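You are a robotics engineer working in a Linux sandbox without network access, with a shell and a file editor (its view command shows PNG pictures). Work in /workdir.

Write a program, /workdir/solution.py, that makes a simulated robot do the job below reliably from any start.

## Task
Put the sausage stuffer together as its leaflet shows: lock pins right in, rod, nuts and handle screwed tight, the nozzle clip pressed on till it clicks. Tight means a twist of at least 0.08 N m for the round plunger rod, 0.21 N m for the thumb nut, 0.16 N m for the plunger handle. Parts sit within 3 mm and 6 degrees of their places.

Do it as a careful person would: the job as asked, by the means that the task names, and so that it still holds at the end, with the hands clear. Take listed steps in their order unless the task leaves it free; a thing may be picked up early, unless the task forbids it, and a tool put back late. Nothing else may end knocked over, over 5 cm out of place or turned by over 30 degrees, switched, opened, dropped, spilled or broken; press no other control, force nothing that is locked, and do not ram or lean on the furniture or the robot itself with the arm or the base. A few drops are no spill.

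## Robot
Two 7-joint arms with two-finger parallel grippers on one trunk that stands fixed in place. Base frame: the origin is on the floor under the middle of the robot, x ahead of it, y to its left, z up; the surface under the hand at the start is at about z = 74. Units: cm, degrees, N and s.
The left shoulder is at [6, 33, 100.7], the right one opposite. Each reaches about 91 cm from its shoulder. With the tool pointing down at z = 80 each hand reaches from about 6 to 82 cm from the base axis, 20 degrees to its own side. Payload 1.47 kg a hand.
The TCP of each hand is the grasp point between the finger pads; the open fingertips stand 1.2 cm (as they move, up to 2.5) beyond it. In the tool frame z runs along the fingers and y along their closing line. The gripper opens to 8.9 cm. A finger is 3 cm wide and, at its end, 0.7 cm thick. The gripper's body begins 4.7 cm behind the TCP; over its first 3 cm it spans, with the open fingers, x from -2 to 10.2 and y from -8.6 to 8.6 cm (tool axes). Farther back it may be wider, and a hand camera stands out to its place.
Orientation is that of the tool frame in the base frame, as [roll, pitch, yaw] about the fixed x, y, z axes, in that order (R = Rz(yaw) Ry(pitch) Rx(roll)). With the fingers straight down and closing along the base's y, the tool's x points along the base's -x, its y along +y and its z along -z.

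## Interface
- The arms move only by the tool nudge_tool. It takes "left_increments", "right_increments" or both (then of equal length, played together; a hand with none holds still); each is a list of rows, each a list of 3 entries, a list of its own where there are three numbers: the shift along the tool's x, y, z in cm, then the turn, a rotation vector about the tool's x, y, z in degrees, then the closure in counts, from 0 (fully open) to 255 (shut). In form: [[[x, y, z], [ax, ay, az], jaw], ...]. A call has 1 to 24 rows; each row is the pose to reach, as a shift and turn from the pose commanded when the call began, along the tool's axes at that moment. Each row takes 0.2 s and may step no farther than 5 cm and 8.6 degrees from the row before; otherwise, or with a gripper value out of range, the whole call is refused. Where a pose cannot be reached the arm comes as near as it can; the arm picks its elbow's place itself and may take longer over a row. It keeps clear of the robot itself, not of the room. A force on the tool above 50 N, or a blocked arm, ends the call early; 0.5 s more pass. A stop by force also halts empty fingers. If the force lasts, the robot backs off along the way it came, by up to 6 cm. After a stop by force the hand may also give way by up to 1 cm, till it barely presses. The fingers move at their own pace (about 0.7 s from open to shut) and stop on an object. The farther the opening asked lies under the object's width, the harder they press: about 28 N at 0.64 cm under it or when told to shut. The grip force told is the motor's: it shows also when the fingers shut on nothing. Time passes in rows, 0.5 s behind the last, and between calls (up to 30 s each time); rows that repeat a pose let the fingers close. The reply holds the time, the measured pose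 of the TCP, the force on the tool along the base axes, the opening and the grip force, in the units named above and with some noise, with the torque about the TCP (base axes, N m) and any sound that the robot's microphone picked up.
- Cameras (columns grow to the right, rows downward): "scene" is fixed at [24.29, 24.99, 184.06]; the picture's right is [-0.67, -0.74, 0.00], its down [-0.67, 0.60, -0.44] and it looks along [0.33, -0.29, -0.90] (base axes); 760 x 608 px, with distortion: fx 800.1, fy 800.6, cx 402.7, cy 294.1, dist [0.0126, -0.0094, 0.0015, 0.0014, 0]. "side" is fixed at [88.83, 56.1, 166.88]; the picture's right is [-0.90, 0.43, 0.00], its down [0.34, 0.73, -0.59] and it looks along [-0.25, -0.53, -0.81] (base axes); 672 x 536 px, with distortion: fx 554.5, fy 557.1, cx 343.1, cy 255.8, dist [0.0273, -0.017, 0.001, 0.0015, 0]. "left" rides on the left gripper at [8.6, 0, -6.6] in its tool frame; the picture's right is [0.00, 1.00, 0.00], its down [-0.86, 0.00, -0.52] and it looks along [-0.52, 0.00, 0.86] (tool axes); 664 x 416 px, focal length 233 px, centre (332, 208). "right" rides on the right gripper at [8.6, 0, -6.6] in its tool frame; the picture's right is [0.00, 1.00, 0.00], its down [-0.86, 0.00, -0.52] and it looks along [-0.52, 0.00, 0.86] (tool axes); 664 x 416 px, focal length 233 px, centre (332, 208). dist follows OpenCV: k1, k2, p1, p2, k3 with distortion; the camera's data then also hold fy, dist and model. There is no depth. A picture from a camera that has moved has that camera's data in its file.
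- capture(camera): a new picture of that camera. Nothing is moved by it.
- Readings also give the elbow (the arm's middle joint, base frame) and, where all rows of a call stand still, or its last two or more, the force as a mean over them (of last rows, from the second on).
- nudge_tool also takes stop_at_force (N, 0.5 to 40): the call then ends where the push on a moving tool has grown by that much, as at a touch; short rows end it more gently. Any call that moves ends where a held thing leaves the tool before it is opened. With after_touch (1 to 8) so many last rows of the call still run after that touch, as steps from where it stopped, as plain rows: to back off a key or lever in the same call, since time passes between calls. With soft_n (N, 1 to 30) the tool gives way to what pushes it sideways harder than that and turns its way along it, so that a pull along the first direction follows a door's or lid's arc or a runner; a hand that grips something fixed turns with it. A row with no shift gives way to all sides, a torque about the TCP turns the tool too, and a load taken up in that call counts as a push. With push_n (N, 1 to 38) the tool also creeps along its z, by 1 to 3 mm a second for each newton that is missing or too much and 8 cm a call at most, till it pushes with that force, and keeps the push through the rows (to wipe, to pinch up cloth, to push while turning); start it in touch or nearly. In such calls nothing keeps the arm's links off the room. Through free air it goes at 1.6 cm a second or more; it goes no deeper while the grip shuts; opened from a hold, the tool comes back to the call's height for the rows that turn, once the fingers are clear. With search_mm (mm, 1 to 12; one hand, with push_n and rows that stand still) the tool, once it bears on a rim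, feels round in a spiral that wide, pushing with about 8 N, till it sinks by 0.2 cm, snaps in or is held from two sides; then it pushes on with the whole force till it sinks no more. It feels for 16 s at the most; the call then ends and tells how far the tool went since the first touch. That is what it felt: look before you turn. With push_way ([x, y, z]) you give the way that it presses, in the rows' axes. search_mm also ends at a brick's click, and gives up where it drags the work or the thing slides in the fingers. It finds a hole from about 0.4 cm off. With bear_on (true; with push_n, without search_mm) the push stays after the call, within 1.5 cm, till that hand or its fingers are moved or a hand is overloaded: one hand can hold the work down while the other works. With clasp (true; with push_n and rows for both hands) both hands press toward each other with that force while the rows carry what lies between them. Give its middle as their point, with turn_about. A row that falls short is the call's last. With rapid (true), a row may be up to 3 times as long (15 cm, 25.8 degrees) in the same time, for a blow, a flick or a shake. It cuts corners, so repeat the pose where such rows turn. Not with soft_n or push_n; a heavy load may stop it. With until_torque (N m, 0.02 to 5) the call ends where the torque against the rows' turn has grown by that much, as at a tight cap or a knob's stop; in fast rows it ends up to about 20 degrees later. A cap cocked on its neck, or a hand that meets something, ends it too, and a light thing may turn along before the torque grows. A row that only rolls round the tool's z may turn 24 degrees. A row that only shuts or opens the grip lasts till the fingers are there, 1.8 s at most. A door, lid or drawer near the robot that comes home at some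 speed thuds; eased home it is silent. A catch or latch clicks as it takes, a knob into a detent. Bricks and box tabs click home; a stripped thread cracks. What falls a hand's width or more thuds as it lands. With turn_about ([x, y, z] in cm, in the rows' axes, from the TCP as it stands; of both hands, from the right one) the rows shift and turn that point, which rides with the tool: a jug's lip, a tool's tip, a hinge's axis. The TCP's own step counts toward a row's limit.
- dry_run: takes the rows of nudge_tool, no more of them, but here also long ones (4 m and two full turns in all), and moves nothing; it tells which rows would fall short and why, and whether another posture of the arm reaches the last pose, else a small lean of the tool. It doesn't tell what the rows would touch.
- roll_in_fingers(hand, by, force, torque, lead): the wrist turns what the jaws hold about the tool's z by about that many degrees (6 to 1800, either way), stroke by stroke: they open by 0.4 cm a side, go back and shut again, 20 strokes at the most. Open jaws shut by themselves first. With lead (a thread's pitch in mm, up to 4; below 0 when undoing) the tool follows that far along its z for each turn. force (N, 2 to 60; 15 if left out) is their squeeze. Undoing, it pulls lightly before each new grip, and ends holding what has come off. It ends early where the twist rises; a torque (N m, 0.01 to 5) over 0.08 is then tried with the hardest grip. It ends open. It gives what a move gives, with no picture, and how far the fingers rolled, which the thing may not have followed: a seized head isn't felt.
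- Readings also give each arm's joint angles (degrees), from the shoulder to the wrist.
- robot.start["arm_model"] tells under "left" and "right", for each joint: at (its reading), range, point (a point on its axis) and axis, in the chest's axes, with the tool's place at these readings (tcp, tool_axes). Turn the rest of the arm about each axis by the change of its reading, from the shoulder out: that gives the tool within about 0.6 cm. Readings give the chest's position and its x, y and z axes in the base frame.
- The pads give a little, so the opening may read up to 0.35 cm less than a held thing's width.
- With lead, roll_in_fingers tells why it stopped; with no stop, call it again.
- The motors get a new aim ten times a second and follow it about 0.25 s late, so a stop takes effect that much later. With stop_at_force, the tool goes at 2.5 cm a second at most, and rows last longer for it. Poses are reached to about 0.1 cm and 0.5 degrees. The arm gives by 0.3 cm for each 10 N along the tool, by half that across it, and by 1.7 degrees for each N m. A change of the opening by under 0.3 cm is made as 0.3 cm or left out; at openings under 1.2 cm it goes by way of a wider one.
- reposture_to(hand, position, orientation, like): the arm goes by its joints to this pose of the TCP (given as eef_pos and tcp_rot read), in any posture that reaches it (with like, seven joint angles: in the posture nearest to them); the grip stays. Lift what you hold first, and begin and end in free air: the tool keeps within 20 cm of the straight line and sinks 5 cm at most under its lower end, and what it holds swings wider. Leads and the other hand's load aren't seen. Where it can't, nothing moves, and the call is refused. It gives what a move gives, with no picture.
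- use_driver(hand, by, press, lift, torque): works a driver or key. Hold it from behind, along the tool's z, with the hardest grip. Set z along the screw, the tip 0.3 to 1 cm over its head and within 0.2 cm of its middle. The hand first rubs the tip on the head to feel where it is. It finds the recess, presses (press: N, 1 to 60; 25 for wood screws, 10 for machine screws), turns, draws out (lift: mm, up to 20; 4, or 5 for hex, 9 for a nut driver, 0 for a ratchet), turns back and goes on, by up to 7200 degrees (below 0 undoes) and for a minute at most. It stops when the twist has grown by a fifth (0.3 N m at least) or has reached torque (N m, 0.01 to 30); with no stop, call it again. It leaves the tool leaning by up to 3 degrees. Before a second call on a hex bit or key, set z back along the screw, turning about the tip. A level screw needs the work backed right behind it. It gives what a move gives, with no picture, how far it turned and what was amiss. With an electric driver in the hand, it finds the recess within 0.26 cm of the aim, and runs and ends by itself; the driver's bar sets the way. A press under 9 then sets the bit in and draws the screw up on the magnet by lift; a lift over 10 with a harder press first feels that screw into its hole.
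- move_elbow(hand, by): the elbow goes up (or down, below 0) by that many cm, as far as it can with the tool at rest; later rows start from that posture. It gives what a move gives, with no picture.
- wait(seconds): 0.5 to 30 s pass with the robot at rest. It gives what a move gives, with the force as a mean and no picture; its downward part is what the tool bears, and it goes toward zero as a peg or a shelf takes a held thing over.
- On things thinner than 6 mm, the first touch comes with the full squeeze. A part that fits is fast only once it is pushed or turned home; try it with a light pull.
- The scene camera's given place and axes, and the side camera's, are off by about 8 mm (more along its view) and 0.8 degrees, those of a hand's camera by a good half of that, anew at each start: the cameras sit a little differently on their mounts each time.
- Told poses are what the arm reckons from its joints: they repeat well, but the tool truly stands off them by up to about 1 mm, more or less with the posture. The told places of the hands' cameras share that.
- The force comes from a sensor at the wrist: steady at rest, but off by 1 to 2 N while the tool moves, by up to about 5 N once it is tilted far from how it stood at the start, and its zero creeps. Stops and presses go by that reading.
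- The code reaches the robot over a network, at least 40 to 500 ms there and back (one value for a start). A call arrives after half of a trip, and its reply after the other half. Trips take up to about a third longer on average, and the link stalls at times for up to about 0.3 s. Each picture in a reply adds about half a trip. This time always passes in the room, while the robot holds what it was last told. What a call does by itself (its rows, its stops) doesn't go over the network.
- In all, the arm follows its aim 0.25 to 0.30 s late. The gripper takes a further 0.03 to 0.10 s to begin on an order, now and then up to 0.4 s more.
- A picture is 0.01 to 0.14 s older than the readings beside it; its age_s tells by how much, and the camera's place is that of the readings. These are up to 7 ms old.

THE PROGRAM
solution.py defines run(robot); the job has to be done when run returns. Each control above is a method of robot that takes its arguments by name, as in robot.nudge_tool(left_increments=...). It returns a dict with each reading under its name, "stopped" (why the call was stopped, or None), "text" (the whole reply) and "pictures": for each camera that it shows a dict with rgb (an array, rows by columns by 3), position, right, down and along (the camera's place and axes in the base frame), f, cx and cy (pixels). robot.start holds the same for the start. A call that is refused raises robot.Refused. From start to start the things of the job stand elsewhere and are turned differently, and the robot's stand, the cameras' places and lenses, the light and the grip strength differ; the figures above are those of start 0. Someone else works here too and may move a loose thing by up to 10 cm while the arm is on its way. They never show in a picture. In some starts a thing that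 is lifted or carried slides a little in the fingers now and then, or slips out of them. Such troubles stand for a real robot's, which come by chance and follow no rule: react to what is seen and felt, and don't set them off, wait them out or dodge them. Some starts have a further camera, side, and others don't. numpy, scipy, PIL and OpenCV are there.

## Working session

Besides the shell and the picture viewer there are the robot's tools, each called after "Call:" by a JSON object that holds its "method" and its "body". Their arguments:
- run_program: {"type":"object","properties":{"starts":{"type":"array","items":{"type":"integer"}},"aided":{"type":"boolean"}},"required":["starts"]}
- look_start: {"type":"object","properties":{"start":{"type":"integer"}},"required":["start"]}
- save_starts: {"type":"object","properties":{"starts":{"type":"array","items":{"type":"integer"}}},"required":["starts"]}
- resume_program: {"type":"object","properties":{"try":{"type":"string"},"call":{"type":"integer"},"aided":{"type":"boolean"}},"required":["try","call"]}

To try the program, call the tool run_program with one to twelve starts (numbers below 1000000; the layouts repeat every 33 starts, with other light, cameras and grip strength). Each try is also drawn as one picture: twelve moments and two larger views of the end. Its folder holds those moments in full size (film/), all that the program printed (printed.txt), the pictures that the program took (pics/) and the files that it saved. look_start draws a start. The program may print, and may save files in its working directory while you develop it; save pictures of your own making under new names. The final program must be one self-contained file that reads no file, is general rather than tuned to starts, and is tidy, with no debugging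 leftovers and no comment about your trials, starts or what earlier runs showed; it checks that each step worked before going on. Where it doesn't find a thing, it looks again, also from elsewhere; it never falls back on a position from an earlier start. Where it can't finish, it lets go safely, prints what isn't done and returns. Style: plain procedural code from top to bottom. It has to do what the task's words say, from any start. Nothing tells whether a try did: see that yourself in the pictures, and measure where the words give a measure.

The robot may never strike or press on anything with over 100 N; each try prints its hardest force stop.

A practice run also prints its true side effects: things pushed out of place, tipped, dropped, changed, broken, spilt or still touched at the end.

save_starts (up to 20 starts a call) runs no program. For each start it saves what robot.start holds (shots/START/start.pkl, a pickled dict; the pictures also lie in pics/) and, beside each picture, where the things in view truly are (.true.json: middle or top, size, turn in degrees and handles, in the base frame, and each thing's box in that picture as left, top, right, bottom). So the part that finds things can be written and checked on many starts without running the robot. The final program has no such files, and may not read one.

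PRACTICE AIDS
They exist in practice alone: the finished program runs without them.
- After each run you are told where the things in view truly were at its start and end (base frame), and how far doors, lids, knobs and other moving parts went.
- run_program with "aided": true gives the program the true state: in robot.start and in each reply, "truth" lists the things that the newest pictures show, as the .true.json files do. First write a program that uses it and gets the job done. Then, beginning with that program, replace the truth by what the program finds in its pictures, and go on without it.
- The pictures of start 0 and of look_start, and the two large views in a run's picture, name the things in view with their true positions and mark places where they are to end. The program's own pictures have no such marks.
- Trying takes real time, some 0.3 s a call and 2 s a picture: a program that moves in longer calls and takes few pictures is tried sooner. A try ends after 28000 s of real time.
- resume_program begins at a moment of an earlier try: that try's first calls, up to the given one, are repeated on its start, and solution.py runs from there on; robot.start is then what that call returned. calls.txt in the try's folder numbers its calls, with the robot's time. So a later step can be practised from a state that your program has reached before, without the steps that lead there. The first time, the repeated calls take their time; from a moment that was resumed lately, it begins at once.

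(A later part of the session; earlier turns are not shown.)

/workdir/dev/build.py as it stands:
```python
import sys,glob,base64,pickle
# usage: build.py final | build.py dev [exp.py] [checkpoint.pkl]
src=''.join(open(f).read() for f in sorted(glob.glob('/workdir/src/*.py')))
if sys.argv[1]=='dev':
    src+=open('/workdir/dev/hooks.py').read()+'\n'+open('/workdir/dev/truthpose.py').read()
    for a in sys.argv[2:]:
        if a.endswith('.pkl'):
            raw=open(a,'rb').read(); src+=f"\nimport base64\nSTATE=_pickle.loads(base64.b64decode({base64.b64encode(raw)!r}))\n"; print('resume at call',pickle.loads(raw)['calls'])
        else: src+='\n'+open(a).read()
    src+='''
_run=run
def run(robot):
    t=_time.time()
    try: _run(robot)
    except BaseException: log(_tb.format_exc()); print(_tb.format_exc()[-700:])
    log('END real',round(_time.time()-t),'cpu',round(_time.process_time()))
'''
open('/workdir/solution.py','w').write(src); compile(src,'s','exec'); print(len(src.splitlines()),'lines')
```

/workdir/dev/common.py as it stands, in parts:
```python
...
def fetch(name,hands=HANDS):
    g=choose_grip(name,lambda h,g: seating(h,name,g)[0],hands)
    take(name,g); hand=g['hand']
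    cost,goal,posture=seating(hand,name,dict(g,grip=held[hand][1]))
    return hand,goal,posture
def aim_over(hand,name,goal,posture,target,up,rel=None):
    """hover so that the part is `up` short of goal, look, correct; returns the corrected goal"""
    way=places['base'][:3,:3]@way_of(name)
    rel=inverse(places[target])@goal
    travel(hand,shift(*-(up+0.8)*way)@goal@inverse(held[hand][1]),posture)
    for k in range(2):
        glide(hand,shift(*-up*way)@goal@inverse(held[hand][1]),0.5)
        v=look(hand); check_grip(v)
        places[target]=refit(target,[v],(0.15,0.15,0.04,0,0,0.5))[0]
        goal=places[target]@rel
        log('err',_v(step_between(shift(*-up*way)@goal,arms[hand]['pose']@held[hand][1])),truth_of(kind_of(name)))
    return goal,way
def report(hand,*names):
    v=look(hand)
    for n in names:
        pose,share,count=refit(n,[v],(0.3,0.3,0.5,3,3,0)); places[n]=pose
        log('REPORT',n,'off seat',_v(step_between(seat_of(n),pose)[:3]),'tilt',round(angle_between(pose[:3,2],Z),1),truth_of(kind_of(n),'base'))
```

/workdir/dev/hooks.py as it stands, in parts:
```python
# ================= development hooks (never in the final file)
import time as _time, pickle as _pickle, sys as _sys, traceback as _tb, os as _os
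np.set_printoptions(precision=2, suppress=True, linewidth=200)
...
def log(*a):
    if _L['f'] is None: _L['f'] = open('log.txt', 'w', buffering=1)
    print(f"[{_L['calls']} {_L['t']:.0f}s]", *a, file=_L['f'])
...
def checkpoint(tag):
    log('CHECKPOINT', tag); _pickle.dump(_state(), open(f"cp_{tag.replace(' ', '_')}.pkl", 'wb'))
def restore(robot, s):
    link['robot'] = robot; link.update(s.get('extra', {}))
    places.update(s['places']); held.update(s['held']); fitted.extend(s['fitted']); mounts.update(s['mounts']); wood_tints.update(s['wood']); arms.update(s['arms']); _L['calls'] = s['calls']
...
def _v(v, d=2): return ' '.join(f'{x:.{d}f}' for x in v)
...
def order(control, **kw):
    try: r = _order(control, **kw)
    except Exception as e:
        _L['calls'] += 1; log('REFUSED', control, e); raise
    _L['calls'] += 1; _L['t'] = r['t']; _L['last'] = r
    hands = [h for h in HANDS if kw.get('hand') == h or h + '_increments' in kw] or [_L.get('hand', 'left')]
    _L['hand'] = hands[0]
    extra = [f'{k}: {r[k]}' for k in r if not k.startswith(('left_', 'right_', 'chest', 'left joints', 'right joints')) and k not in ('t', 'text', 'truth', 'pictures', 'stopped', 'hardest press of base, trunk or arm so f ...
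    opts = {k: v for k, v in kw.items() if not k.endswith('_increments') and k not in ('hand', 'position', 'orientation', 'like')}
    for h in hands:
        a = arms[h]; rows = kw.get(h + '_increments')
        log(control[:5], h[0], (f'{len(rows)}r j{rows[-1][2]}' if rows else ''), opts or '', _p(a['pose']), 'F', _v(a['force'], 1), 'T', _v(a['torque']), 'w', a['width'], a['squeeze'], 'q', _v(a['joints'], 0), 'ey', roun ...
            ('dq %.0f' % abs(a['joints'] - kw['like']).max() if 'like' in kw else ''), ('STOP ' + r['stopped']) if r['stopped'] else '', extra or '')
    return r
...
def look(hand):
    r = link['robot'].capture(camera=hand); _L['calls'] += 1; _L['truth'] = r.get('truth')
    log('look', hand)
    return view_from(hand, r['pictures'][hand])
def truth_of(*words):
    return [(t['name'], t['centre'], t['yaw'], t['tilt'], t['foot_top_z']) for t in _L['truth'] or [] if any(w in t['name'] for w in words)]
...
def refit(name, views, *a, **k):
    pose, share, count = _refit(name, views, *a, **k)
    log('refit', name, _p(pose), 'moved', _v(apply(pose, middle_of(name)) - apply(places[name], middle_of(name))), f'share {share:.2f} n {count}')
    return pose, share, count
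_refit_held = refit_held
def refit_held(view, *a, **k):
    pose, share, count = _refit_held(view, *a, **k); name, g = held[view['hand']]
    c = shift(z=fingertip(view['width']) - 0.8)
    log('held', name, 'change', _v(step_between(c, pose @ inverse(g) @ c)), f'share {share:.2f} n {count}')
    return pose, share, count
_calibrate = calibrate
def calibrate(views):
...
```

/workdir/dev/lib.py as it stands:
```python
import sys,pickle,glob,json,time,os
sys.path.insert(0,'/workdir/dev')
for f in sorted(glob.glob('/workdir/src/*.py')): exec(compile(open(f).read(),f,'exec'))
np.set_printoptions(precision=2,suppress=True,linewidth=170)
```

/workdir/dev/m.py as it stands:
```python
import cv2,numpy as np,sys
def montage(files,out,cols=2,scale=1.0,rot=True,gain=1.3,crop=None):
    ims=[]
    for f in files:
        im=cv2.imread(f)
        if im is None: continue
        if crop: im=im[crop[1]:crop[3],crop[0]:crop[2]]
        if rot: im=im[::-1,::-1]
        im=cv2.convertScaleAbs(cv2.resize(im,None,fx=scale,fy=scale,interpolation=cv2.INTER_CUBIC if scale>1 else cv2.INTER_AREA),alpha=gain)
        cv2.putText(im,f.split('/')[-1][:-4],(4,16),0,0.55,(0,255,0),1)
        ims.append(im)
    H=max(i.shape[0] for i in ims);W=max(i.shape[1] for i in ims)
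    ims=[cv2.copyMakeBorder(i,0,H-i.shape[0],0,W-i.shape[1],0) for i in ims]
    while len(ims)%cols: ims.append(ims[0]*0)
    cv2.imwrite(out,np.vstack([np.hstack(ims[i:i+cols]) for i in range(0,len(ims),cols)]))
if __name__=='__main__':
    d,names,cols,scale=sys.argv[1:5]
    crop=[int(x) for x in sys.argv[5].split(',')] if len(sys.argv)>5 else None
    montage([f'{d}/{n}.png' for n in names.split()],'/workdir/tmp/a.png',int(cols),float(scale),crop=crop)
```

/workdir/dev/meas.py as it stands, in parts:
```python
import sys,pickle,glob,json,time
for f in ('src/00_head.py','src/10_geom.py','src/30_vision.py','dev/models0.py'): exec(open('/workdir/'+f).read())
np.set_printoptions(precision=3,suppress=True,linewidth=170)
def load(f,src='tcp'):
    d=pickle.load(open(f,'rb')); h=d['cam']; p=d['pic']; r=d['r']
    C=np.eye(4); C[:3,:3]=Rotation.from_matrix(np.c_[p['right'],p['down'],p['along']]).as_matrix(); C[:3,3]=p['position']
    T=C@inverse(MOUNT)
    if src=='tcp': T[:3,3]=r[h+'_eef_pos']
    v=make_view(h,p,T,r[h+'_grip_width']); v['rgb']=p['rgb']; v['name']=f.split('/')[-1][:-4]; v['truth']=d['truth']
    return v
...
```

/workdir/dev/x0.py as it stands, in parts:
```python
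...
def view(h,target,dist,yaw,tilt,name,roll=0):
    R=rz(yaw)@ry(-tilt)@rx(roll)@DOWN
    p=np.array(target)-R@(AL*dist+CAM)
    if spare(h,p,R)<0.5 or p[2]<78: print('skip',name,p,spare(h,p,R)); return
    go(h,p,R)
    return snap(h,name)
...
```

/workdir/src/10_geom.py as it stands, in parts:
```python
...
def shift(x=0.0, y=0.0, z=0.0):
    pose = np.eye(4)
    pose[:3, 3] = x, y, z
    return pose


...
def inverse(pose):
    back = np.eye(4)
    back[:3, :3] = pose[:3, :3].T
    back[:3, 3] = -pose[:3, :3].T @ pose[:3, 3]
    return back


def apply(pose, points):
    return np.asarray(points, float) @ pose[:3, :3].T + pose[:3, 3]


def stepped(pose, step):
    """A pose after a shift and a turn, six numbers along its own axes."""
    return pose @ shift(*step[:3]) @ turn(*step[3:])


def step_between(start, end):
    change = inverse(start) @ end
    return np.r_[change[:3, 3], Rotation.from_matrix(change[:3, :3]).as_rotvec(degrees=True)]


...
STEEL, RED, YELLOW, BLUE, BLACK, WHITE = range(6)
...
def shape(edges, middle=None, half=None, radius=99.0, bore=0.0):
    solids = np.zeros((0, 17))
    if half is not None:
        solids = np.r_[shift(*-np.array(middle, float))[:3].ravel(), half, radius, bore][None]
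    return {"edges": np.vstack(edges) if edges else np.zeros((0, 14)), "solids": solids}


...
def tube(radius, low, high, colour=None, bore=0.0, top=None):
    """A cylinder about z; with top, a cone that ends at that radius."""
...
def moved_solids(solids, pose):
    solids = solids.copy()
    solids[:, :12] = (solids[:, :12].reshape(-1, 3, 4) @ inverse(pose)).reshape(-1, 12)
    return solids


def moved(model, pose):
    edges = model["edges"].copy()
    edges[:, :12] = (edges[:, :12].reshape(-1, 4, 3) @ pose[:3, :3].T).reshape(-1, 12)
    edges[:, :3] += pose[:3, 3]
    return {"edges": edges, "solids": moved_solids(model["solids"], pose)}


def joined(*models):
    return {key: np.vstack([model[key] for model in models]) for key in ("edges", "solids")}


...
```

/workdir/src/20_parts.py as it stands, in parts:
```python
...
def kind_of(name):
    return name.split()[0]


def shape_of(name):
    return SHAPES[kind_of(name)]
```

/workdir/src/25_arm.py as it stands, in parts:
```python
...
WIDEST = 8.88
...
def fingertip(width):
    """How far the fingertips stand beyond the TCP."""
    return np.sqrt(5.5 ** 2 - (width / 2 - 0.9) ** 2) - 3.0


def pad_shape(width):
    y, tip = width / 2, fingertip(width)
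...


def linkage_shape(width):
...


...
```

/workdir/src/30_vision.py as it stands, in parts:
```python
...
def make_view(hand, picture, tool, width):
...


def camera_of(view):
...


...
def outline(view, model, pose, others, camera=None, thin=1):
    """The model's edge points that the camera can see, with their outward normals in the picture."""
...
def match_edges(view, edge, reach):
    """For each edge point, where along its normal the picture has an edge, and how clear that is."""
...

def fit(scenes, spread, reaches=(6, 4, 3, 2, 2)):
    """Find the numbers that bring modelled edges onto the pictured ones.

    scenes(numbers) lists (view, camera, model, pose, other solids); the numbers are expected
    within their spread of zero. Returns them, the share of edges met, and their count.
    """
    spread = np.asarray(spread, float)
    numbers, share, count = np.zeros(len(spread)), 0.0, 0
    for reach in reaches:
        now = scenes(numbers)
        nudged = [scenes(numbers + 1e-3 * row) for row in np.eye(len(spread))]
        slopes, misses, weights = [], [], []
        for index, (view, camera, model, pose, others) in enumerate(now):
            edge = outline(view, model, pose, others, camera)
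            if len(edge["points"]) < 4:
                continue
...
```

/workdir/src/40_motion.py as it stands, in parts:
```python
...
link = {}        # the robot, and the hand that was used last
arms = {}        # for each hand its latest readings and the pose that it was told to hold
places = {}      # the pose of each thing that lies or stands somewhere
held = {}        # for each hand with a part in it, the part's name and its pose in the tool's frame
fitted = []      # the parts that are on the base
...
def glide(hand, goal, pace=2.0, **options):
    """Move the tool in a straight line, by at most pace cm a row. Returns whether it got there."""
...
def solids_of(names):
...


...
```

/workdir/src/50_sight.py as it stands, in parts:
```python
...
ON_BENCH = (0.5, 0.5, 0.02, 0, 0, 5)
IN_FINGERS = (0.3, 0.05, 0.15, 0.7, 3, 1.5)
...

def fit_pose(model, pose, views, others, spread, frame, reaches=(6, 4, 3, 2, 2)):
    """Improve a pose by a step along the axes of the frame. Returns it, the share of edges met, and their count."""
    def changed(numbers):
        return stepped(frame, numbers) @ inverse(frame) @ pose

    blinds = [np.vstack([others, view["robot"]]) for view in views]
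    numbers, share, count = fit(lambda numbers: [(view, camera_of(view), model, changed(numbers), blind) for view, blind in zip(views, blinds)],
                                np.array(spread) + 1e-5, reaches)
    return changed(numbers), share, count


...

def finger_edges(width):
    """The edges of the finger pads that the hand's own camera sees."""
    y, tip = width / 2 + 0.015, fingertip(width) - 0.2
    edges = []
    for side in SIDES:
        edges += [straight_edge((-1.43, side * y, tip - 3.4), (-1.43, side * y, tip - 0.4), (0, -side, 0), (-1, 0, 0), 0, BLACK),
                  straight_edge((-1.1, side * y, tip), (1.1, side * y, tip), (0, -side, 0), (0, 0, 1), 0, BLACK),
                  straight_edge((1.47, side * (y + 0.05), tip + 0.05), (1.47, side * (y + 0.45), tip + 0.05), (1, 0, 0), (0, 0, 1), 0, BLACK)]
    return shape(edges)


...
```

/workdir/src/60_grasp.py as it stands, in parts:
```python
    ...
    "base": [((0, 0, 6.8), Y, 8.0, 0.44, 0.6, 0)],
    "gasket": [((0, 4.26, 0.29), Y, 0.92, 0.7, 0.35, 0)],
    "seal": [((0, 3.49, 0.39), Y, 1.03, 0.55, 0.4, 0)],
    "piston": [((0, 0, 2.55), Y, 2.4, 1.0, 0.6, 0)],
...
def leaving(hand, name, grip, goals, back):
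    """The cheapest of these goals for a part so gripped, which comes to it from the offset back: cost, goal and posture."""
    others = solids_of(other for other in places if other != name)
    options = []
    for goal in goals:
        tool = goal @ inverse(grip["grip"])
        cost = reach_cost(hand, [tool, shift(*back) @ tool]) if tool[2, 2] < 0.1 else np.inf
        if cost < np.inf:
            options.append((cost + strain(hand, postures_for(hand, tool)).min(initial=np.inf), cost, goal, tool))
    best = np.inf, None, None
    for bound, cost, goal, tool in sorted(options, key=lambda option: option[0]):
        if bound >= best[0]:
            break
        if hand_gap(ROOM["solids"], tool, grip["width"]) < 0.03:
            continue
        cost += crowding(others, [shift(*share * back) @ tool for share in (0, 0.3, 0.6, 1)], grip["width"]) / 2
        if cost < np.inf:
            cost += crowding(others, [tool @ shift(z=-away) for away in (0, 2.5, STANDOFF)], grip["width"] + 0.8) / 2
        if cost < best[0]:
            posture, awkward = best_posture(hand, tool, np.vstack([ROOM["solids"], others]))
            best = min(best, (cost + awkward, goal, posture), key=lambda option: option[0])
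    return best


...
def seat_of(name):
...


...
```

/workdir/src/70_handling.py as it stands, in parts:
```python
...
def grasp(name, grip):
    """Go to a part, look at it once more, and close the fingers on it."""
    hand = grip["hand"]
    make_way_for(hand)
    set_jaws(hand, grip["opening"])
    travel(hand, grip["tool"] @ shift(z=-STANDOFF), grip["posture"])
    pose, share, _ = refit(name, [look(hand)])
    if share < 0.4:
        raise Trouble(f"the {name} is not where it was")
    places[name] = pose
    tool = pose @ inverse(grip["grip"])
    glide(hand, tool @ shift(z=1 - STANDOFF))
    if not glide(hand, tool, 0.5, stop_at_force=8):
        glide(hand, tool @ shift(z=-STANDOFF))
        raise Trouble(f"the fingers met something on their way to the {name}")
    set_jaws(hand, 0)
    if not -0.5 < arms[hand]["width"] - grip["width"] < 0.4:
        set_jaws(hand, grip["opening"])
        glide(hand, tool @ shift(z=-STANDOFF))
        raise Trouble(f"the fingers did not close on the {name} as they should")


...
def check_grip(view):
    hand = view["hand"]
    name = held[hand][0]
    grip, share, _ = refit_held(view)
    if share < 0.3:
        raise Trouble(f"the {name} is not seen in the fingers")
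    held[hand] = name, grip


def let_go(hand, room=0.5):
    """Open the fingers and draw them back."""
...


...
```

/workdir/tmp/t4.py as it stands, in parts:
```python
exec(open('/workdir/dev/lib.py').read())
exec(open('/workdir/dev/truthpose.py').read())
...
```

```bash
cd /workdir; cat > dev/v.py <<'EOF'
# usage: v.py RUN "ids" [cols] [size] [names for overlay/crop, comma separated; '-' none] [raw]
exec(open('/workdir/dev/lib.py').read())
def load_view(run,i,after=False):
    f=glob.glob(f'{run}/v{int(i):04d}?.pkl')[0]; d=pickle.load(open(f,'rb')); s=d['state']
    for D,k in ((places,'places'),(held,'held'),(mounts,'mounts'),(wood_tints,'wood'),(arms,'arms')): D.clear(); D.update(s[k])
    fitted[:]=s['fitted']; link.update(s.get('extra',{}))
    pic=dict(d['pic'],rgb=cv2.imread(f[:-3]+'png')[:,:,::-1].copy())
    v=make_view(d['hand'],pic,d['tool'],d['width']); v['robot']=d['robot']; v['rgb']=pic['rgb']; v['name']=str(i); v['truth']=d['truth']
    return v
def tile(v,items,size=520,draw=True,pad=14,gain=None):
    E=[outline(v,m,p,o) for m,p,o in items]; E=[e for e in E if len(e['pixels'])>2]
    if E:
        px=np.vstack([e['pixels'] for e in E]); lo=px.min(0)-pad; hi=px.max(0)+pad
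    else: lo=np.zeros(2); hi=np.array([664,416.])
    s=size/max(hi-lo); M=np.array([[s,0,-lo[0]*s],[0,s,-lo[1]*s]])
    im=cv2.warpAffine(v['rgb'][:,:,::-1],M,(int((hi-lo)[0]*s),int((hi-lo)[1]*s)),flags=cv2.INTER_CUBIC)
    im=(255*(im/255.*(gain or min(2.5,215/np.percentile(im,98)))).clip(0,1)**0.8).astype(np.uint8)
    for e in E if draw else ():
        miss,cl=match_edges(v,e,2)
        for q,m,c in zip(e['pixels'],miss,cl): cv2.circle(im,tuple(((q-lo)*s*4).astype(int)),5,(0,255,0) if abs(m)<1 and c>0.25 else (255,0,255),-1,cv2.LINE_AA,2)
    if v['tool'][0,0]<0.3: im=im[::-1,::-1].copy()
    cv2.putText(im,v['name'],(4,16),0,0.5,(0,255,255),1); return im
def sheet(tiles,cols,out='/workdir/tmp/a.png'):
    rows=[]
    for i in range(0,len(tiles),cols):
        r=tiles[i:i+cols]; H=max(t.shape[0] for t in r); rows.append(np.hstack([cv2.copyMakeBorder(t,0,H-t.shape[0],0,2,0) for t in r]))
    W=max(r.shape[1] for r in rows); cv2.imwrite(out,np.vstack([cv2.copyMakeBorder(r,0,2,0,W-r.shape[1],0) for r in rows]))
def items_of(v,names):
    it=[]
    fingers=moved_solids(joined(pad_shape(v['width']),linkage_shape(v['width']))['solids'],v['tool'])
    for n in names:
        if n in places: it.append((shape_of(n),places[n],np.vstack([solids_of(o for o in places if o!=n),v['robot']])))
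        for h,(m,g) in held.items():
            if m==n: it.append((shape_of(n),(v['tool'] if h==v['hand'] else arms[h]['pose'])@g,np.vstack([solids_of(places),fingers])))
    return it
if __name__=='__main__':
    a=sys.argv; run=glob.glob('/workdir/runs/'+a[1]+'*')[0]; cols=int(a[3]) if len(a)>3 else 3; size=int(a[4]) if len(a)>4 else 520
    names=a[5].split(',') if len(a)>5 else []
    T=[]
    for i in a[2].split():
        v=load_view(run,i); T.append(tile(v,items_of(v,names),size,draw=len(a)<7))
    sheet(T,cols)
EOF
python3 dev/v.py 006 "31 67 74 79" 2 600 seal,piston,base
```

```text
(no output)
```

View /workdir/tmp/a.png

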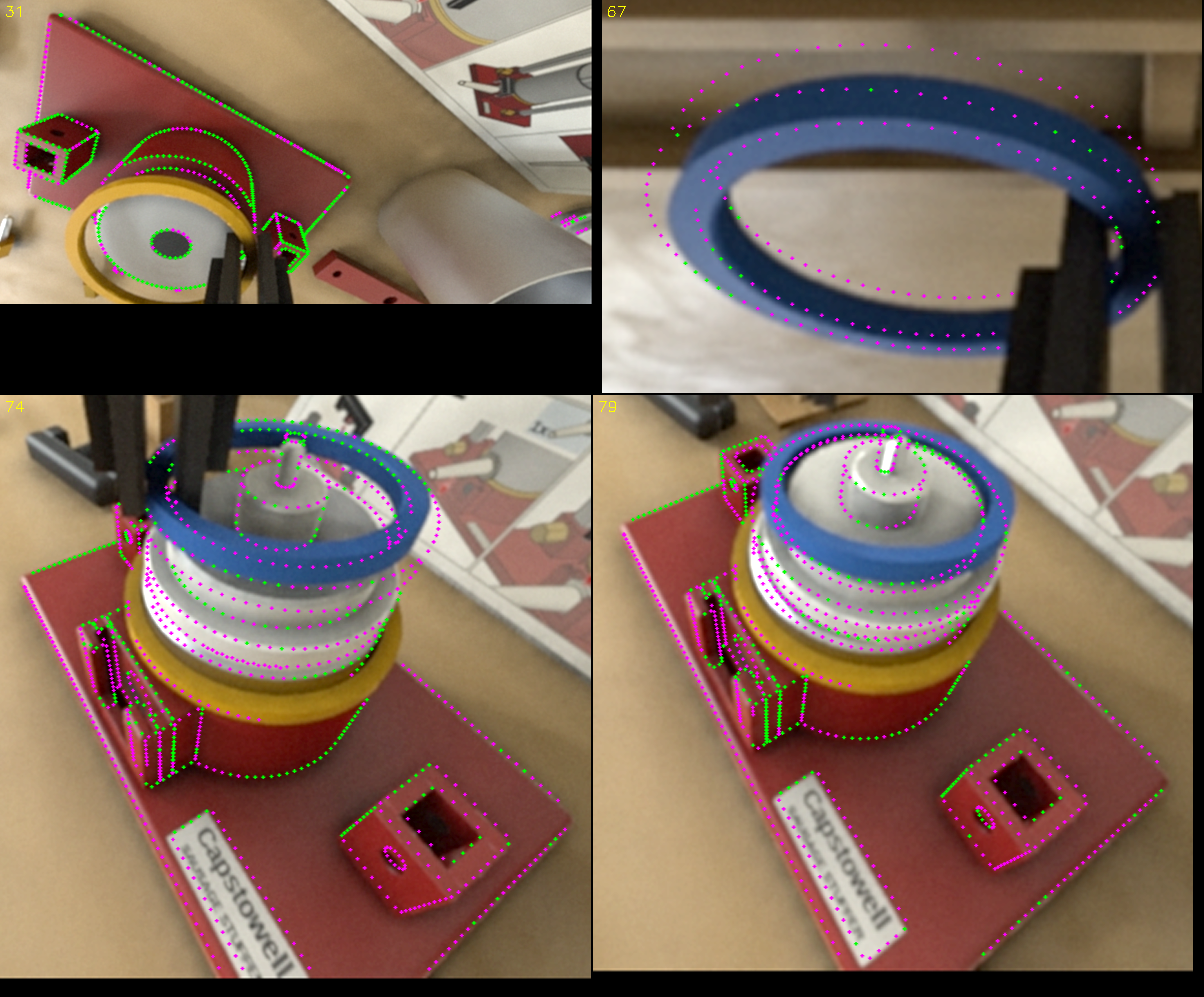

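```bash
cd /workdir; cat > tmp/t5.py <<'EOF'
__name__='x'; exec(open('/workdir/dev/v.py').read())
T=[]
for i in (67,74,25):
    v=load_view('runs/006_start8',i); h=v['hand']; name,g=held[h]
    c=shift(z=fingertip(v['width'])-0.8)
    for sp,re in ((IN_FINGERS,(7,5,3,2,2)),(IN_FINGERS,(16,12,9,7,5,3,2,2)),((.3,.3,.3,4,4,4),(16,12,9,7,5,3,2,2))):
        p,share,n=refit_held(v,sp,re); print(i,step_between(c,p@inverse(g)@c),round(share,2),n)
    held[h]=name,p; T.append(tile(v,items_of(v,[name]),500))
sheet(T,3)
EOF
python3 tmp/t5.py
```

```text
67 [-0.1   0.   -0.01 -0.15 -2.37  0.06] 0.44 182
67 [-0.47  0.01  0.19  0.1   0.48 -1.11] 0.93 181
67 [-0.32  0.02  0.16 -0.53  0.48 -3.8 ] 0.93 180
74 [-0.01  0.03  0.    0.24  0.26  0.12] 0.38 181
74 [-0.59 -0.01  0.17 -0.36  3.94 -0.87] 0.77 176
74 [-0.41 -0.02  0.17 -1.14  3.79 -4.6 ] 0.79 179
25 [ 0.06  0.02  0.1   1.06 -0.43  0.12] 0.78 212
25 [ 0.06  0.02  0.1   1.07 -0.43  0.12] 0.78 212
25 [ 0.02  0.02  0.18  1.91 -0.38  0.26] 0.84 213
```

View /workdir/tmp/a.png

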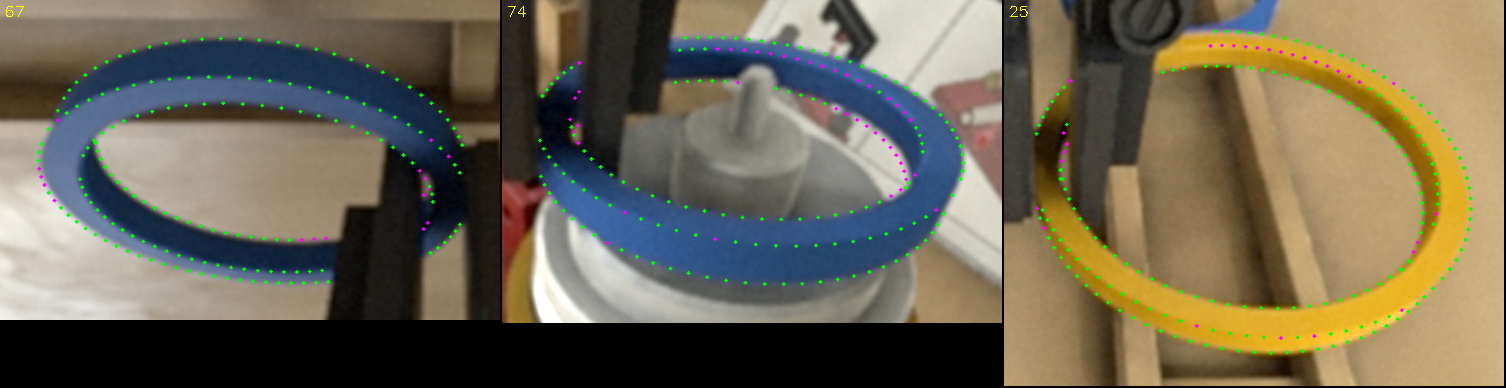

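```bash
cd /workdir; python3 - <<'EOF'
s=open('src/50_sight.py').read()
a=s.index('def fit_pose'); b=s.index('def finger_edges')
s=s[:a]+'''def fit_pose(model, pose, views, others, spread, frame, tries=1):
    """Improve a pose by a step along the axes of the frame. Returns it and the share of edges that it meets."""
    blinds = [np.vstack([others, view["robot"]]) for view in views]
    spread = np.array(spread) + 1e-5

    def changed(numbers):
        return stepped(frame, numbers) @ inverse(frame) @ pose

    def scenes(numbers):
        return [(view, camera_of(view), model, changed(numbers), blind) for view, blind in zip(views, blinds)]

    results = [fit(scenes, spread, (5, 3, 2, 2))]
    for first in np.random.default_rng(0).normal(size=(tries - 1, 6)):
        results.append(fit(scenes, spread, (14, 10, 7, 5, 3, 2, 2), first * spread * (len(results) > 1)))
    most = max(count for _, _, count in results) + 1
    numbers, share, _ = max(results, key=lambda result: result[1] * min(1.0, 1.5 * result[2] / most) - 0.004 * np.linalg.norm(result[0] / spread))
    return changed(numbers), share


def middle_of(name):
    edges = shape_of(name)["edges"][:, :3]
    return (edges.min(0) + edges.max(0)) / 2


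def refit(name, views, spread=ON_BENCH, tries=6):
    """Where the pictures show a thing that is near its known place."""
    return fit_pose(shape_of(name), places[name], views, solids_of(other for other in places if other != name), spread,
                    shift(*apply(places[name], middle_of(name))), tries)


def refit_machine(view):
    """Move the base and what is fitted to it to where the picture shows them."""
    names = ["base"] + fitted
    machine = joined(*(moved(shape_of(name), places[name]) for name in names))
    change, share = fit_pose(machine, np.eye(4), [view], solids_of(name for name in places if name not in names),
                             (0.15, 0.15, 0.06, 0, 0, 0.5), places["base"], 3)
    places.update({name: change @ places[name] for name in names})
    return share


def refit_held(view, spread=IN_FINGERS, tries=8):
    """How the picture shows the part lying in the fingers."""
    hand, tool = view["hand"], view["tool"]
    name, grip = held[hand]
    fingers = moved_solids(joined(pad_shape(view["width"]), linkage_shape(view["width"]))["solids"], tool)
    pose, share = fit_pose(shape_of(name), tool @ grip, [dict(view, robot=fingers)], solids_of(places), spread,
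                           tool @ shift(z=fingertip(view["width"]) - 0.8), tries)
    return inverse(tool) @ pose, share


'''+s[b:]
open('src/50_sight.py','w').write(s)
s=open('src/30_vision.py').read()
s=s.replace('def fit(scenes, spread, reaches=(6, 4, 3, 2, 2)):','def fit(scenes, spread, reaches, first=0.0):').replace('numbers, share, count = np.zeros(len(spread)), 0.0, 0','numbers, share, count = first + np.zeros(len(spread)), 0.0, 0')
open('src/30_vision.py','w').write(s)
s=open('src/70_handling.py').read()
s=s.replace('pose, share, _ = refit(','pose, share = refit(').replace('grip, share, _ = refit_held','grip, share = refit_held')
open('src/70_handling.py','w').write(s)
s=open('src/60_grasp.py').read()
s=s.replace('grip["width"] + 0.8) / 2','min(grip["width"] + 0.55, WIDEST)) / 2').replace('1.03, 0.55, 0.4, 0)','1.03, 0.55, 0.17, 0)').replace('0.92, 0.7, 0.35, 0)','0.92, 0.7, 0.2, 0)')
open('src/60_grasp.py','w').write(s)
s=open('dev/hooks.py').read()
s=s.replace('pose, share, count =','pose, share =').replace(' n {count}','').replace('return pose, share, count','return pose, share')
s=s.replace("_calibrate = calibrate","""_refit_machine = refit_machine
def refit_machine(view):
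    b = places['base']; s = _refit_machine(view); log('machine moved', _v(step_between(b, places['base'])), f'share {s:.2f}'); return s
_calibrate = calibrate""")
s=s.replace("import time as _time","import warnings; warnings.filterwarnings('ignore')\nimport time as _time")
s=s.replace("('STOP ' + r['stopped'])","('STOP ' + r['stopped'].replace('stopped in ', '').replace('the force on the tool changed by as much', 'force')[:110])")
open('dev/hooks.py','w').write(s)
s=open('dev/common.py').read()
s=s.replace("pose,share,count=refit","pose,share=refit").replace("        places[target]=refit(target,[v],(0.15,0.15,0.04,0,0,0.5))[0]\n","        refit_machine(v)\n        if target!='base': places[target]=refit(target,[v],(0.15,0.15,0,0,0,0))[0]\n")
s=s.replace("    v=look(hand)\n    for n in names:","    v=look(hand); refit_machine(v)\n    for n in names:").replace("truth_of(kind_of(n),'base'))","truth_of(kind_of(n)))").replace("(0.3,0.3,0.5,3,3,0))","(0.3,0.3,0.3,2,2,0))")
open('dev/common.py','w').write(s)
EOF
cat > dev/exp1.py <<'EOF'
def run(robot):
    restore(robot,STATE); fitted.extend(['gasket','piston'])
    places['gasket']=seat_of('gasket'); places['piston']=seat_of('piston')
    name='seal'
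    hand,goal,posture=fetch(name)
    goal,way=aim_over(hand,name,goal,posture,'piston',0.3)
    glide(hand,shift(z=-0.7)@goal@inverse(held[hand][1]),0.15,stop_at_force=3)
    look(hand)
    let_go(hand,0.2)
    places[name]=seat_of(name)
    report(hand,name,'piston'); fitted.append(name)
    checkpoint(name+'_done')
    name='rod'
    hand,goal,posture=fetch(name)
    checkpoint(name+'_held')
    goal,way=aim_over(hand,name,goal,posture,'piston',1.8)
    checkpoint(name+'_over')
    glide(hand,shift(z=1.45)@goal@inverse(held[hand][1]),0.15,stop_at_force=3)
    glide(hand,shift(z=-0.1)@goal@inverse(held[hand][1]),0.15,stop_at_force=4)
    log('rod at',_v(step_between(seat_of(name),arms[hand]['pose']@held[hand][1])[:3]))
    look(hand); log(truth_of('rod','piston'))
    checkpoint(name+'_on')
    let_go(hand,0.5)
    report(hand,name,'piston')
    checkpoint(name+'_free')
EOF
python3 dev/build.py dev dev/common.py dev/exp1.py runs/006_start8/cp_piston_done.pkl
```

```text
resume at call 59
1248 lines
```

Call:
{"method": "resume_program", "body": {"try": "006_start8", "call": 59, "aided": true}}

```text
start 8: the program ran to its end; ended at 127 s after 40 calls; force stops 0; side effects: none; picture: runs/007_start8/film.png
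truly, at the start (base frame, cm): stuffer base middle [64.7, -1.8, 77.7], turned -88.0 degrees; yellow gasket middle [46.8, -21.9, 75.5], turned -89.0 degrees; white piston middle [77.7, -36.5, 76.3], turned 137.0 degrees; blue seal middle [47.0, -33.4, 75.6], turned -89.0 degrees; steel barrel middle [72.5, -21.4, 79.0], turned -95.0 degrees; square post middle [73.2, 25.0, 84.3], turned -92.0 degrees; lock pin middle [51.5, 10.1, 74.8], turned -97.0 degrees; square post middle [72.9, 15.0, 84.3], turned -92.0 degrees; lock pin middle [50.0, 2.2, 74.8], turned -73.0 degrees; red crossbar middle [62.6, -26.7, 74.7], turned -93.0 degrees; white nozzle middle [54.0, 35.0, 76.8], turned -125.0 degrees; thumb nut middle [45.6, -4.8, 74.9], turned 36.0 degrees; thumb nut middle [49.8, -12.8, 74.9], turned -94.0 degrees; round plunger rod middle [73.0, 20.0, 81.1], turned -92.0 degrees; plunger handle middle [64.7, 18.5, 75.1], turned -76.0 degrees; nozzle clip middle [40.8, 20.2, 74.7], turned -23.0 degrees
truly, at the end (base frame, cm): stuffer base middle [64.7, -1.8, 77.7], turned -88.0 degrees; yellow gasket middle [64.6, -1.8, 80.3], turned -150.0 degrees; white piston middle [63.6, -1.2, 83.7], turned -179.0 degrees; blue seal middle [63.6, -1.2, 82.8], turned -141.0 degrees; steel barrel middle [72.5, -21.4, 79.0], turned -95.0 degrees; square post middle [73.2, 25.0, 84.3], turned -92.0 degrees; lock pin middle [51.5, 10.1, 74.8], turned -97.0 degrees; square post middle [72.9, 15.0, 84.3], turned -92.0 degrees; lock pin middle [50.0, 2.2, 74.8], turned -73.0 degrees; red crossbar middle [62.6, -26.7, 74.7], turned -93.0 degrees; white nozzle middle [54.0, 35.0, 76.8], turned -125.0 degrees; thumb nut middle [45.6, -4.8, 74.9], turned 36.0 degrees; thumb nut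 middle [49.8, -12.8, 74.9], turned -94.0 degrees; round plunger rod middle [72.4, -4.2, 78.3], turned -110.0 degrees; plunger handle middle [64.7, 18.5, 75.1], turned -76.0 degrees; nozzle clip middle [40.8, 20.2, 74.7], turned -23.0 degrees
```

```bash
cd /workdir; cat > dev/l.sh <<'EOF'
#!/bin/bash
# compact log: l.sh RUN [from] [to]
f=$(ls -d /workdir/runs/$1*)/log.txt
awk -v a=${2:-0} -v b=${3:-99999} '{n=substr($1,2)+0} (n>=a && n<=b) || $1 !~ /^\[/' $f | grep -v ' look \| repos ' | sed -E 's/ q( -?[0-9]+){7} ey -?[0-9]+//; s/np.float64//; s/stop_at_force/saf/; s/ +$//' | cut -c1-${W:-210}
EOF
chmod +x dev/l.sh; dev/l.sh 007 | tail -n +9; python3 dev/v.py 007 "$(ls runs/007_start8/v*.png | sed 's/.*v0*//; s/.\.png//' | tail -5)" 3 480 rod,piston
```

```text
[70 93s] nudge r 2r j255  65.76 -5.14 86.43 | 179.5 -0.1 16.5 F -0.1 -0.6 -0.3 T 0.09 -0.02 0.00 w 0.97 27.8
[71 93s] held seal change -0.02 0.00 0.04 0.32 -0.02 -0.02 share 0.87
[71 93s] machine moved 0.01 -0.10 -0.02 0.00 -0.00 -0.05 share 0.69
[71 93s] refit piston 64.80 -1.88 81.29 | -0.0 0.0 1.7 moved 0.04 0.03 0.00 share 0.44
[71 93s] err -0.06 -0.01 -0.04 0.02 0.27 -0.12 [('blue seal', [64.8, -1.8, 84.1], -135.0, 0, [83.7, 84.6])]
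[72 94s] nudge r 1r j255  65.78 -5.13 86.48 | 179.5 -0.2 16.5 F -0.1 -0.6 -0.2 T 0.09 -0.02 0.00 w 0.97 28.0
[73 94s] held seal change 0.00 0.00 0.01 0.19 0.01 0.00 share 0.90
[73 94s] machine moved 0.00 -0.00 0.01 0.00 -0.00 0.00 share 0.70
[73 94s] refit piston 64.57 -1.75 81.30 | -0.0 0.0 1.7 moved -0.23 0.13 0.00 share 0.41
[73 94s] err 0.20 0.08 0.00 0.21 0.37 -0.13 [('blue seal', [64.8, -1.8, 84.2], -135.0, 0, [83.8, 84.6])]
[74 97s] nudge r 7r j255 {'saf': 3} 65.72 -5.10 85.93 | 179.5 -0.3 16.5 F -0.5 -1.0 0.8 T 0.07 0.01 0.00 w 0.97 28.2  STOP row 7 (right hand): force as was asked; the commanded pose now lies on the row's line, 
[76 98s] nudge r 1r j210  65.71 -5.07 85.96 | 179.1 0.0 16.6 F -0.5 -0.3 0.7 T 0.09 -0.02 0.01 w 1.55 0.1
[77 100s] nudge r 7r j210  65.66 -4.99 90.93 | 179.1 -0.1 16.6 F -0.5 -0.3 -0.5 T 0.03 -0.07 -0.01 w 1.55 0.1
[78 100s] machine moved 0.03 0.03 -0.04 0.00 0.00 -0.05 share 0.73
[78 100s] refit seal 64.67 -1.78 82.15 | -0.6 -0.4 1.7 moved -0.09 0.14 0.03 share 0.86
[78 100s] REPORT seal off seat -0.11 0.10 0.07 tilt 0.8 [('blue seal', [64.7, -1.8, 82.8], -135.0, 0, [82.4, 83.2])]
[78 100s] refit piston 64.72 -1.73 81.27 | 0.1 0.4 1.6 moved 0.14 -0.01 0.01 share 0.66
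[78 100s] REPORT piston off seat -0.06 0.16 0.01 tilt 0.4 [('white piston', [64.7, -1.7, 83.7], -179.0, 0, [81.4, 86.0])]
[78 100s] CHECKPOINT seal_done
[78 100s] grip rod ('left', '72.30 20.02 87.28 | 180.0 -45.0 -2.0', (2.03)) cpu 0.7
[80 105s] nudge l 1r j169  34.03 31.34 103.96 | 179.8 0.0 0.0 F 0.1 0.0 0.2 T 0.00 0.02 0.00 w 2.96 0.2
[82 108s] refit rod 72.93 19.87 74.75 | 0.0 0.0 -2.0 moved -0.07 -0.13 0.00 share 0.77
[83 109s] nudge l 1r j169  69.41 20.00 90.02 | 179.9 -45.1 -2.1 F 0.1 -0.4 0.1 T 0.03 0.03 0.05 w 2.96 0.1
[84 111s] nudge l 8r j169 {'saf': 8} 72.20 19.86 87.25 | 179.9 -45.1 -2.1 F -0.1 -0.2 0.0 T 0.02 -0.01 0.03 w 2.96 0.1
[85 112s] nudge l 1r j255  72.19 19.88 87.27 | 179.9 -45.1 -2.1 F 0.0 -0.2 0.2 T 0.00 0.01 0.03 w 1.41 27.7
[86 114s] nudge l 6r j255  72.19 19.93 91.73 | 179.9 -45.1 -2.1 F 0.2 -0.3 -1.3 T 0.02 0.04 0.03 w 1.41 27.9
[87 114s] held rod change 0.06 0.03 0.05 0.05 -0.95 -0.04 share 0.79
[87 114s] CHECKPOINT rod_held
[90 119s] nudge l 2r j255  64.06 -1.56 98.85 | 179.9 -46.1 -28.4 F 0.2 0.0 -1.2 T 0.01 0.04 0.01 w 1.41 28.1
[91 119s] held rod change -0.04 0.02 0.03 0.04 -0.95 0.03 share 0.71
[91 119s] machine moved -0.16 0.04 0.00 0.00 0.00 0.04 share 0.88
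[91 119s] refit piston 64.61 -1.75 81.28 | 0.1 0.4 1.7 moved 0.05 -0.06 -0.00 share 1.00
[91 119s] err -0.05 -0.04 -0.01 0.05 0.78 -0.06 [('round plunger rod', [65.0, -1.9, 92.7], -118.0, 1, [86.4, 99.1])]
[92 120s] nudge l 1r j255  64.00 -1.37 98.85 | -179.8 -46.8 -28.5 F -0.2 -0.3 -1.2 T 0.05 0.02 0.05 w 1.41 27.7
[93 120s] held rod change -0.04 0.01 0.03 0.00 -0.45 -0.05 share 0.83
[93 120s] machine moved 0.03 0.05 -0.01 0.00 0.00 0.12 share 0.86
[93 120s] refit piston 64.65 -1.70 81.27 | 0.1 0.4 1.8 moved 0.02 -0.01 -0.00 share 1.00
[93 120s] err -0.15 0.07 -0.04 0.22 0.53 -0.02 [('round plunger rod', [64.9, -1.8, 92.8], -118.0, 2, [86.4, 99.1])]
[93 120s] CHECKPOINT rod_over
[94 122s] nudge l 3r j255 {'saf': 3} 63.99 -1.49 98.55 | -179.8 -47.2 -28.6 F 0.4 -0.6 -1.1 T 0.07 0.08 0.03 w 1.41 28.2
[95 123s] nudge l 11r j255 {'saf': 4} 64.04 -1.49 98.46 | -179.8 -47.4 -28.6 F 0.3 -0.4 0.6 T 0.02 0.02 0.02 w 1.41 28.3  STOP row 4 (left hand): force as was asked; the commanded pose now lies on the row's lin
[95 123s] rod at 0.12 -0.12 1.38
[96 123s] [('white piston', [64.7, -1.7, 83.7], -179.0, 0, [81.4, 86.0]), ('round plunger rod', [65.0, -1.9, 92.4], -118.0, 2, [86.0, 98.7])]
[96 123s] CHECKPOINT rod_on
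[97 124s] nudge l 1r j180  64.04 -1.48 98.45 | -179.8 -47.4 -28.6 F 0.2 -0.2 0.3 T 0.03 0.05 0.01 w 2.6 0.1
[98 126s] nudge l 7r j180  60.81 0.28 101.81 | -179.8 -47.4 -28.6 F 0.1 -0.3 0.2 T 0.03 0.03 0.03 w 2.6 0.1
[99 126s] machine moved -0.05 0.02 0.01 0.00 0.00 0.04 share 0.69
[99 126s] refit rod 64.99 -1.86 85.88 | -0.8 -1.9 -28.3 moved 0.09 0.23 -0.03 share 0.64
[99 126s] REPORT rod off seat 0.38 -0.10 1.34 tilt 2.0 [('round plunger rod', [72.4, -4.2, 78.3], -110.0, 131, [73.5, 83.1])]
[99 126s] refit piston 64.13 -1.61 81.26 | 0.3 0.9 1.8 moved -0.46 0.07 -0.03 share 0.46
[99 126s] REPORT piston off seat -0.47 0.18 -0.01 tilt 0.9 [('white piston', [63.6, -1.2, 83.7], -179.0, 0, [81.4, 86.0])]
[99 126s] CHECKPOINT rod_free
[99 126s] END real 81 cpu 4
```

View /workdir/tmp/a.png

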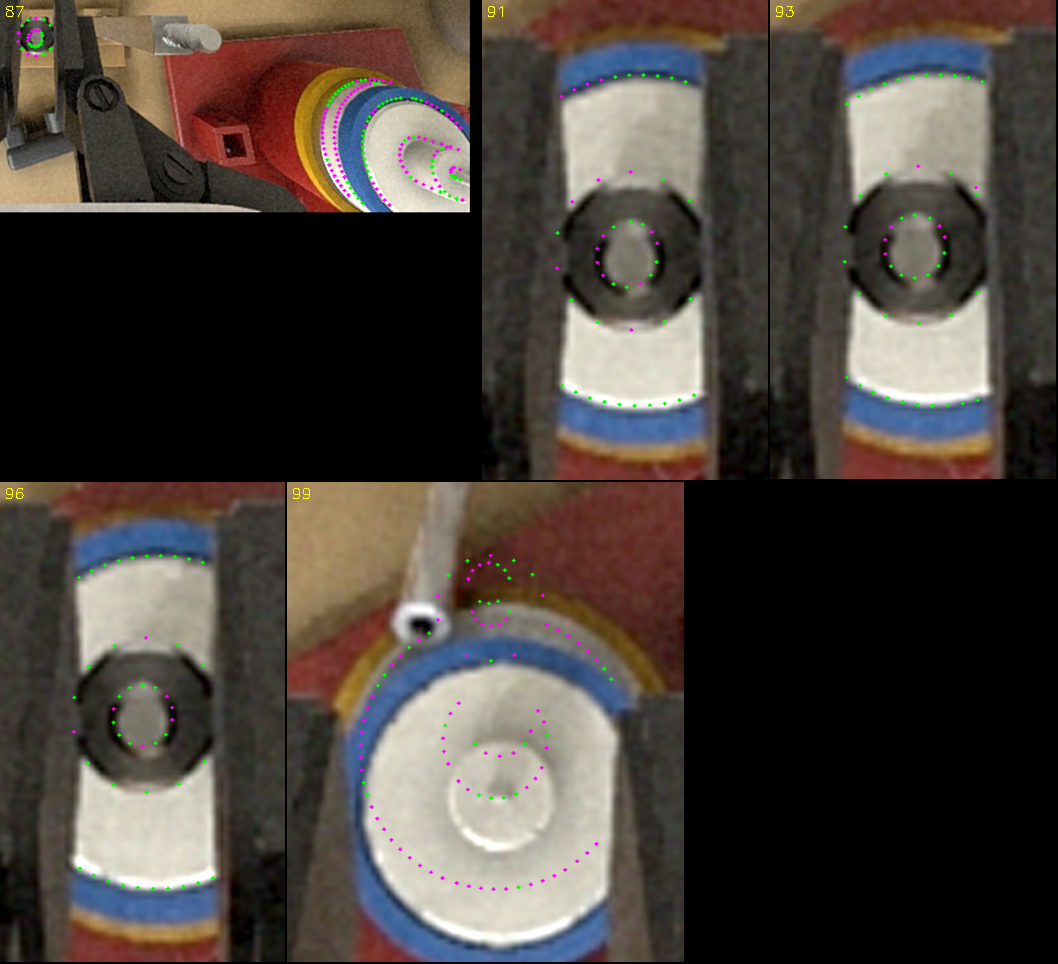

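```bash
cd /workdir; cat > tmp/t6.py <<'EOF'
__name__='x'; exec(open('/workdir/dev/v.py').read())
T=[]
for run,i,n in (('006',56,'piston'),('006',47,'piston'),('007',73,'piston')):
    v=load_view(glob.glob(f'runs/{run}*')[0],i); T.append(tile(v,items_of(v,[n]),520,draw=False))
v=load_view('runs/007_start8',82)
T.append(tile(v,[(tube(.7,9,12.7,STEEL),places['rod'],np.zeros((0,17)))],400,draw=False))
T.append(tile(v,[(tube(.7,15.5,19,STEEL),places['post 1'],np.zeros((0,17)))],400,draw=False))
v=load_view('runs/007_start8',99)
T.append(tile(v,[(tube(.9,0,.5,STEEL),shift(68,-2.6,82.6),np.zeros((0,17)))],400,draw=False,pad=20))
sheet(T,3)
EOF
python3 tmp/t6.py; cp tmp/a.png tmp/b.png; python3 dev/m.py runs/004_start2 "rack1 rack2 rack3" 3 1.5 150,20,500,400
```

```text
(no output)
```

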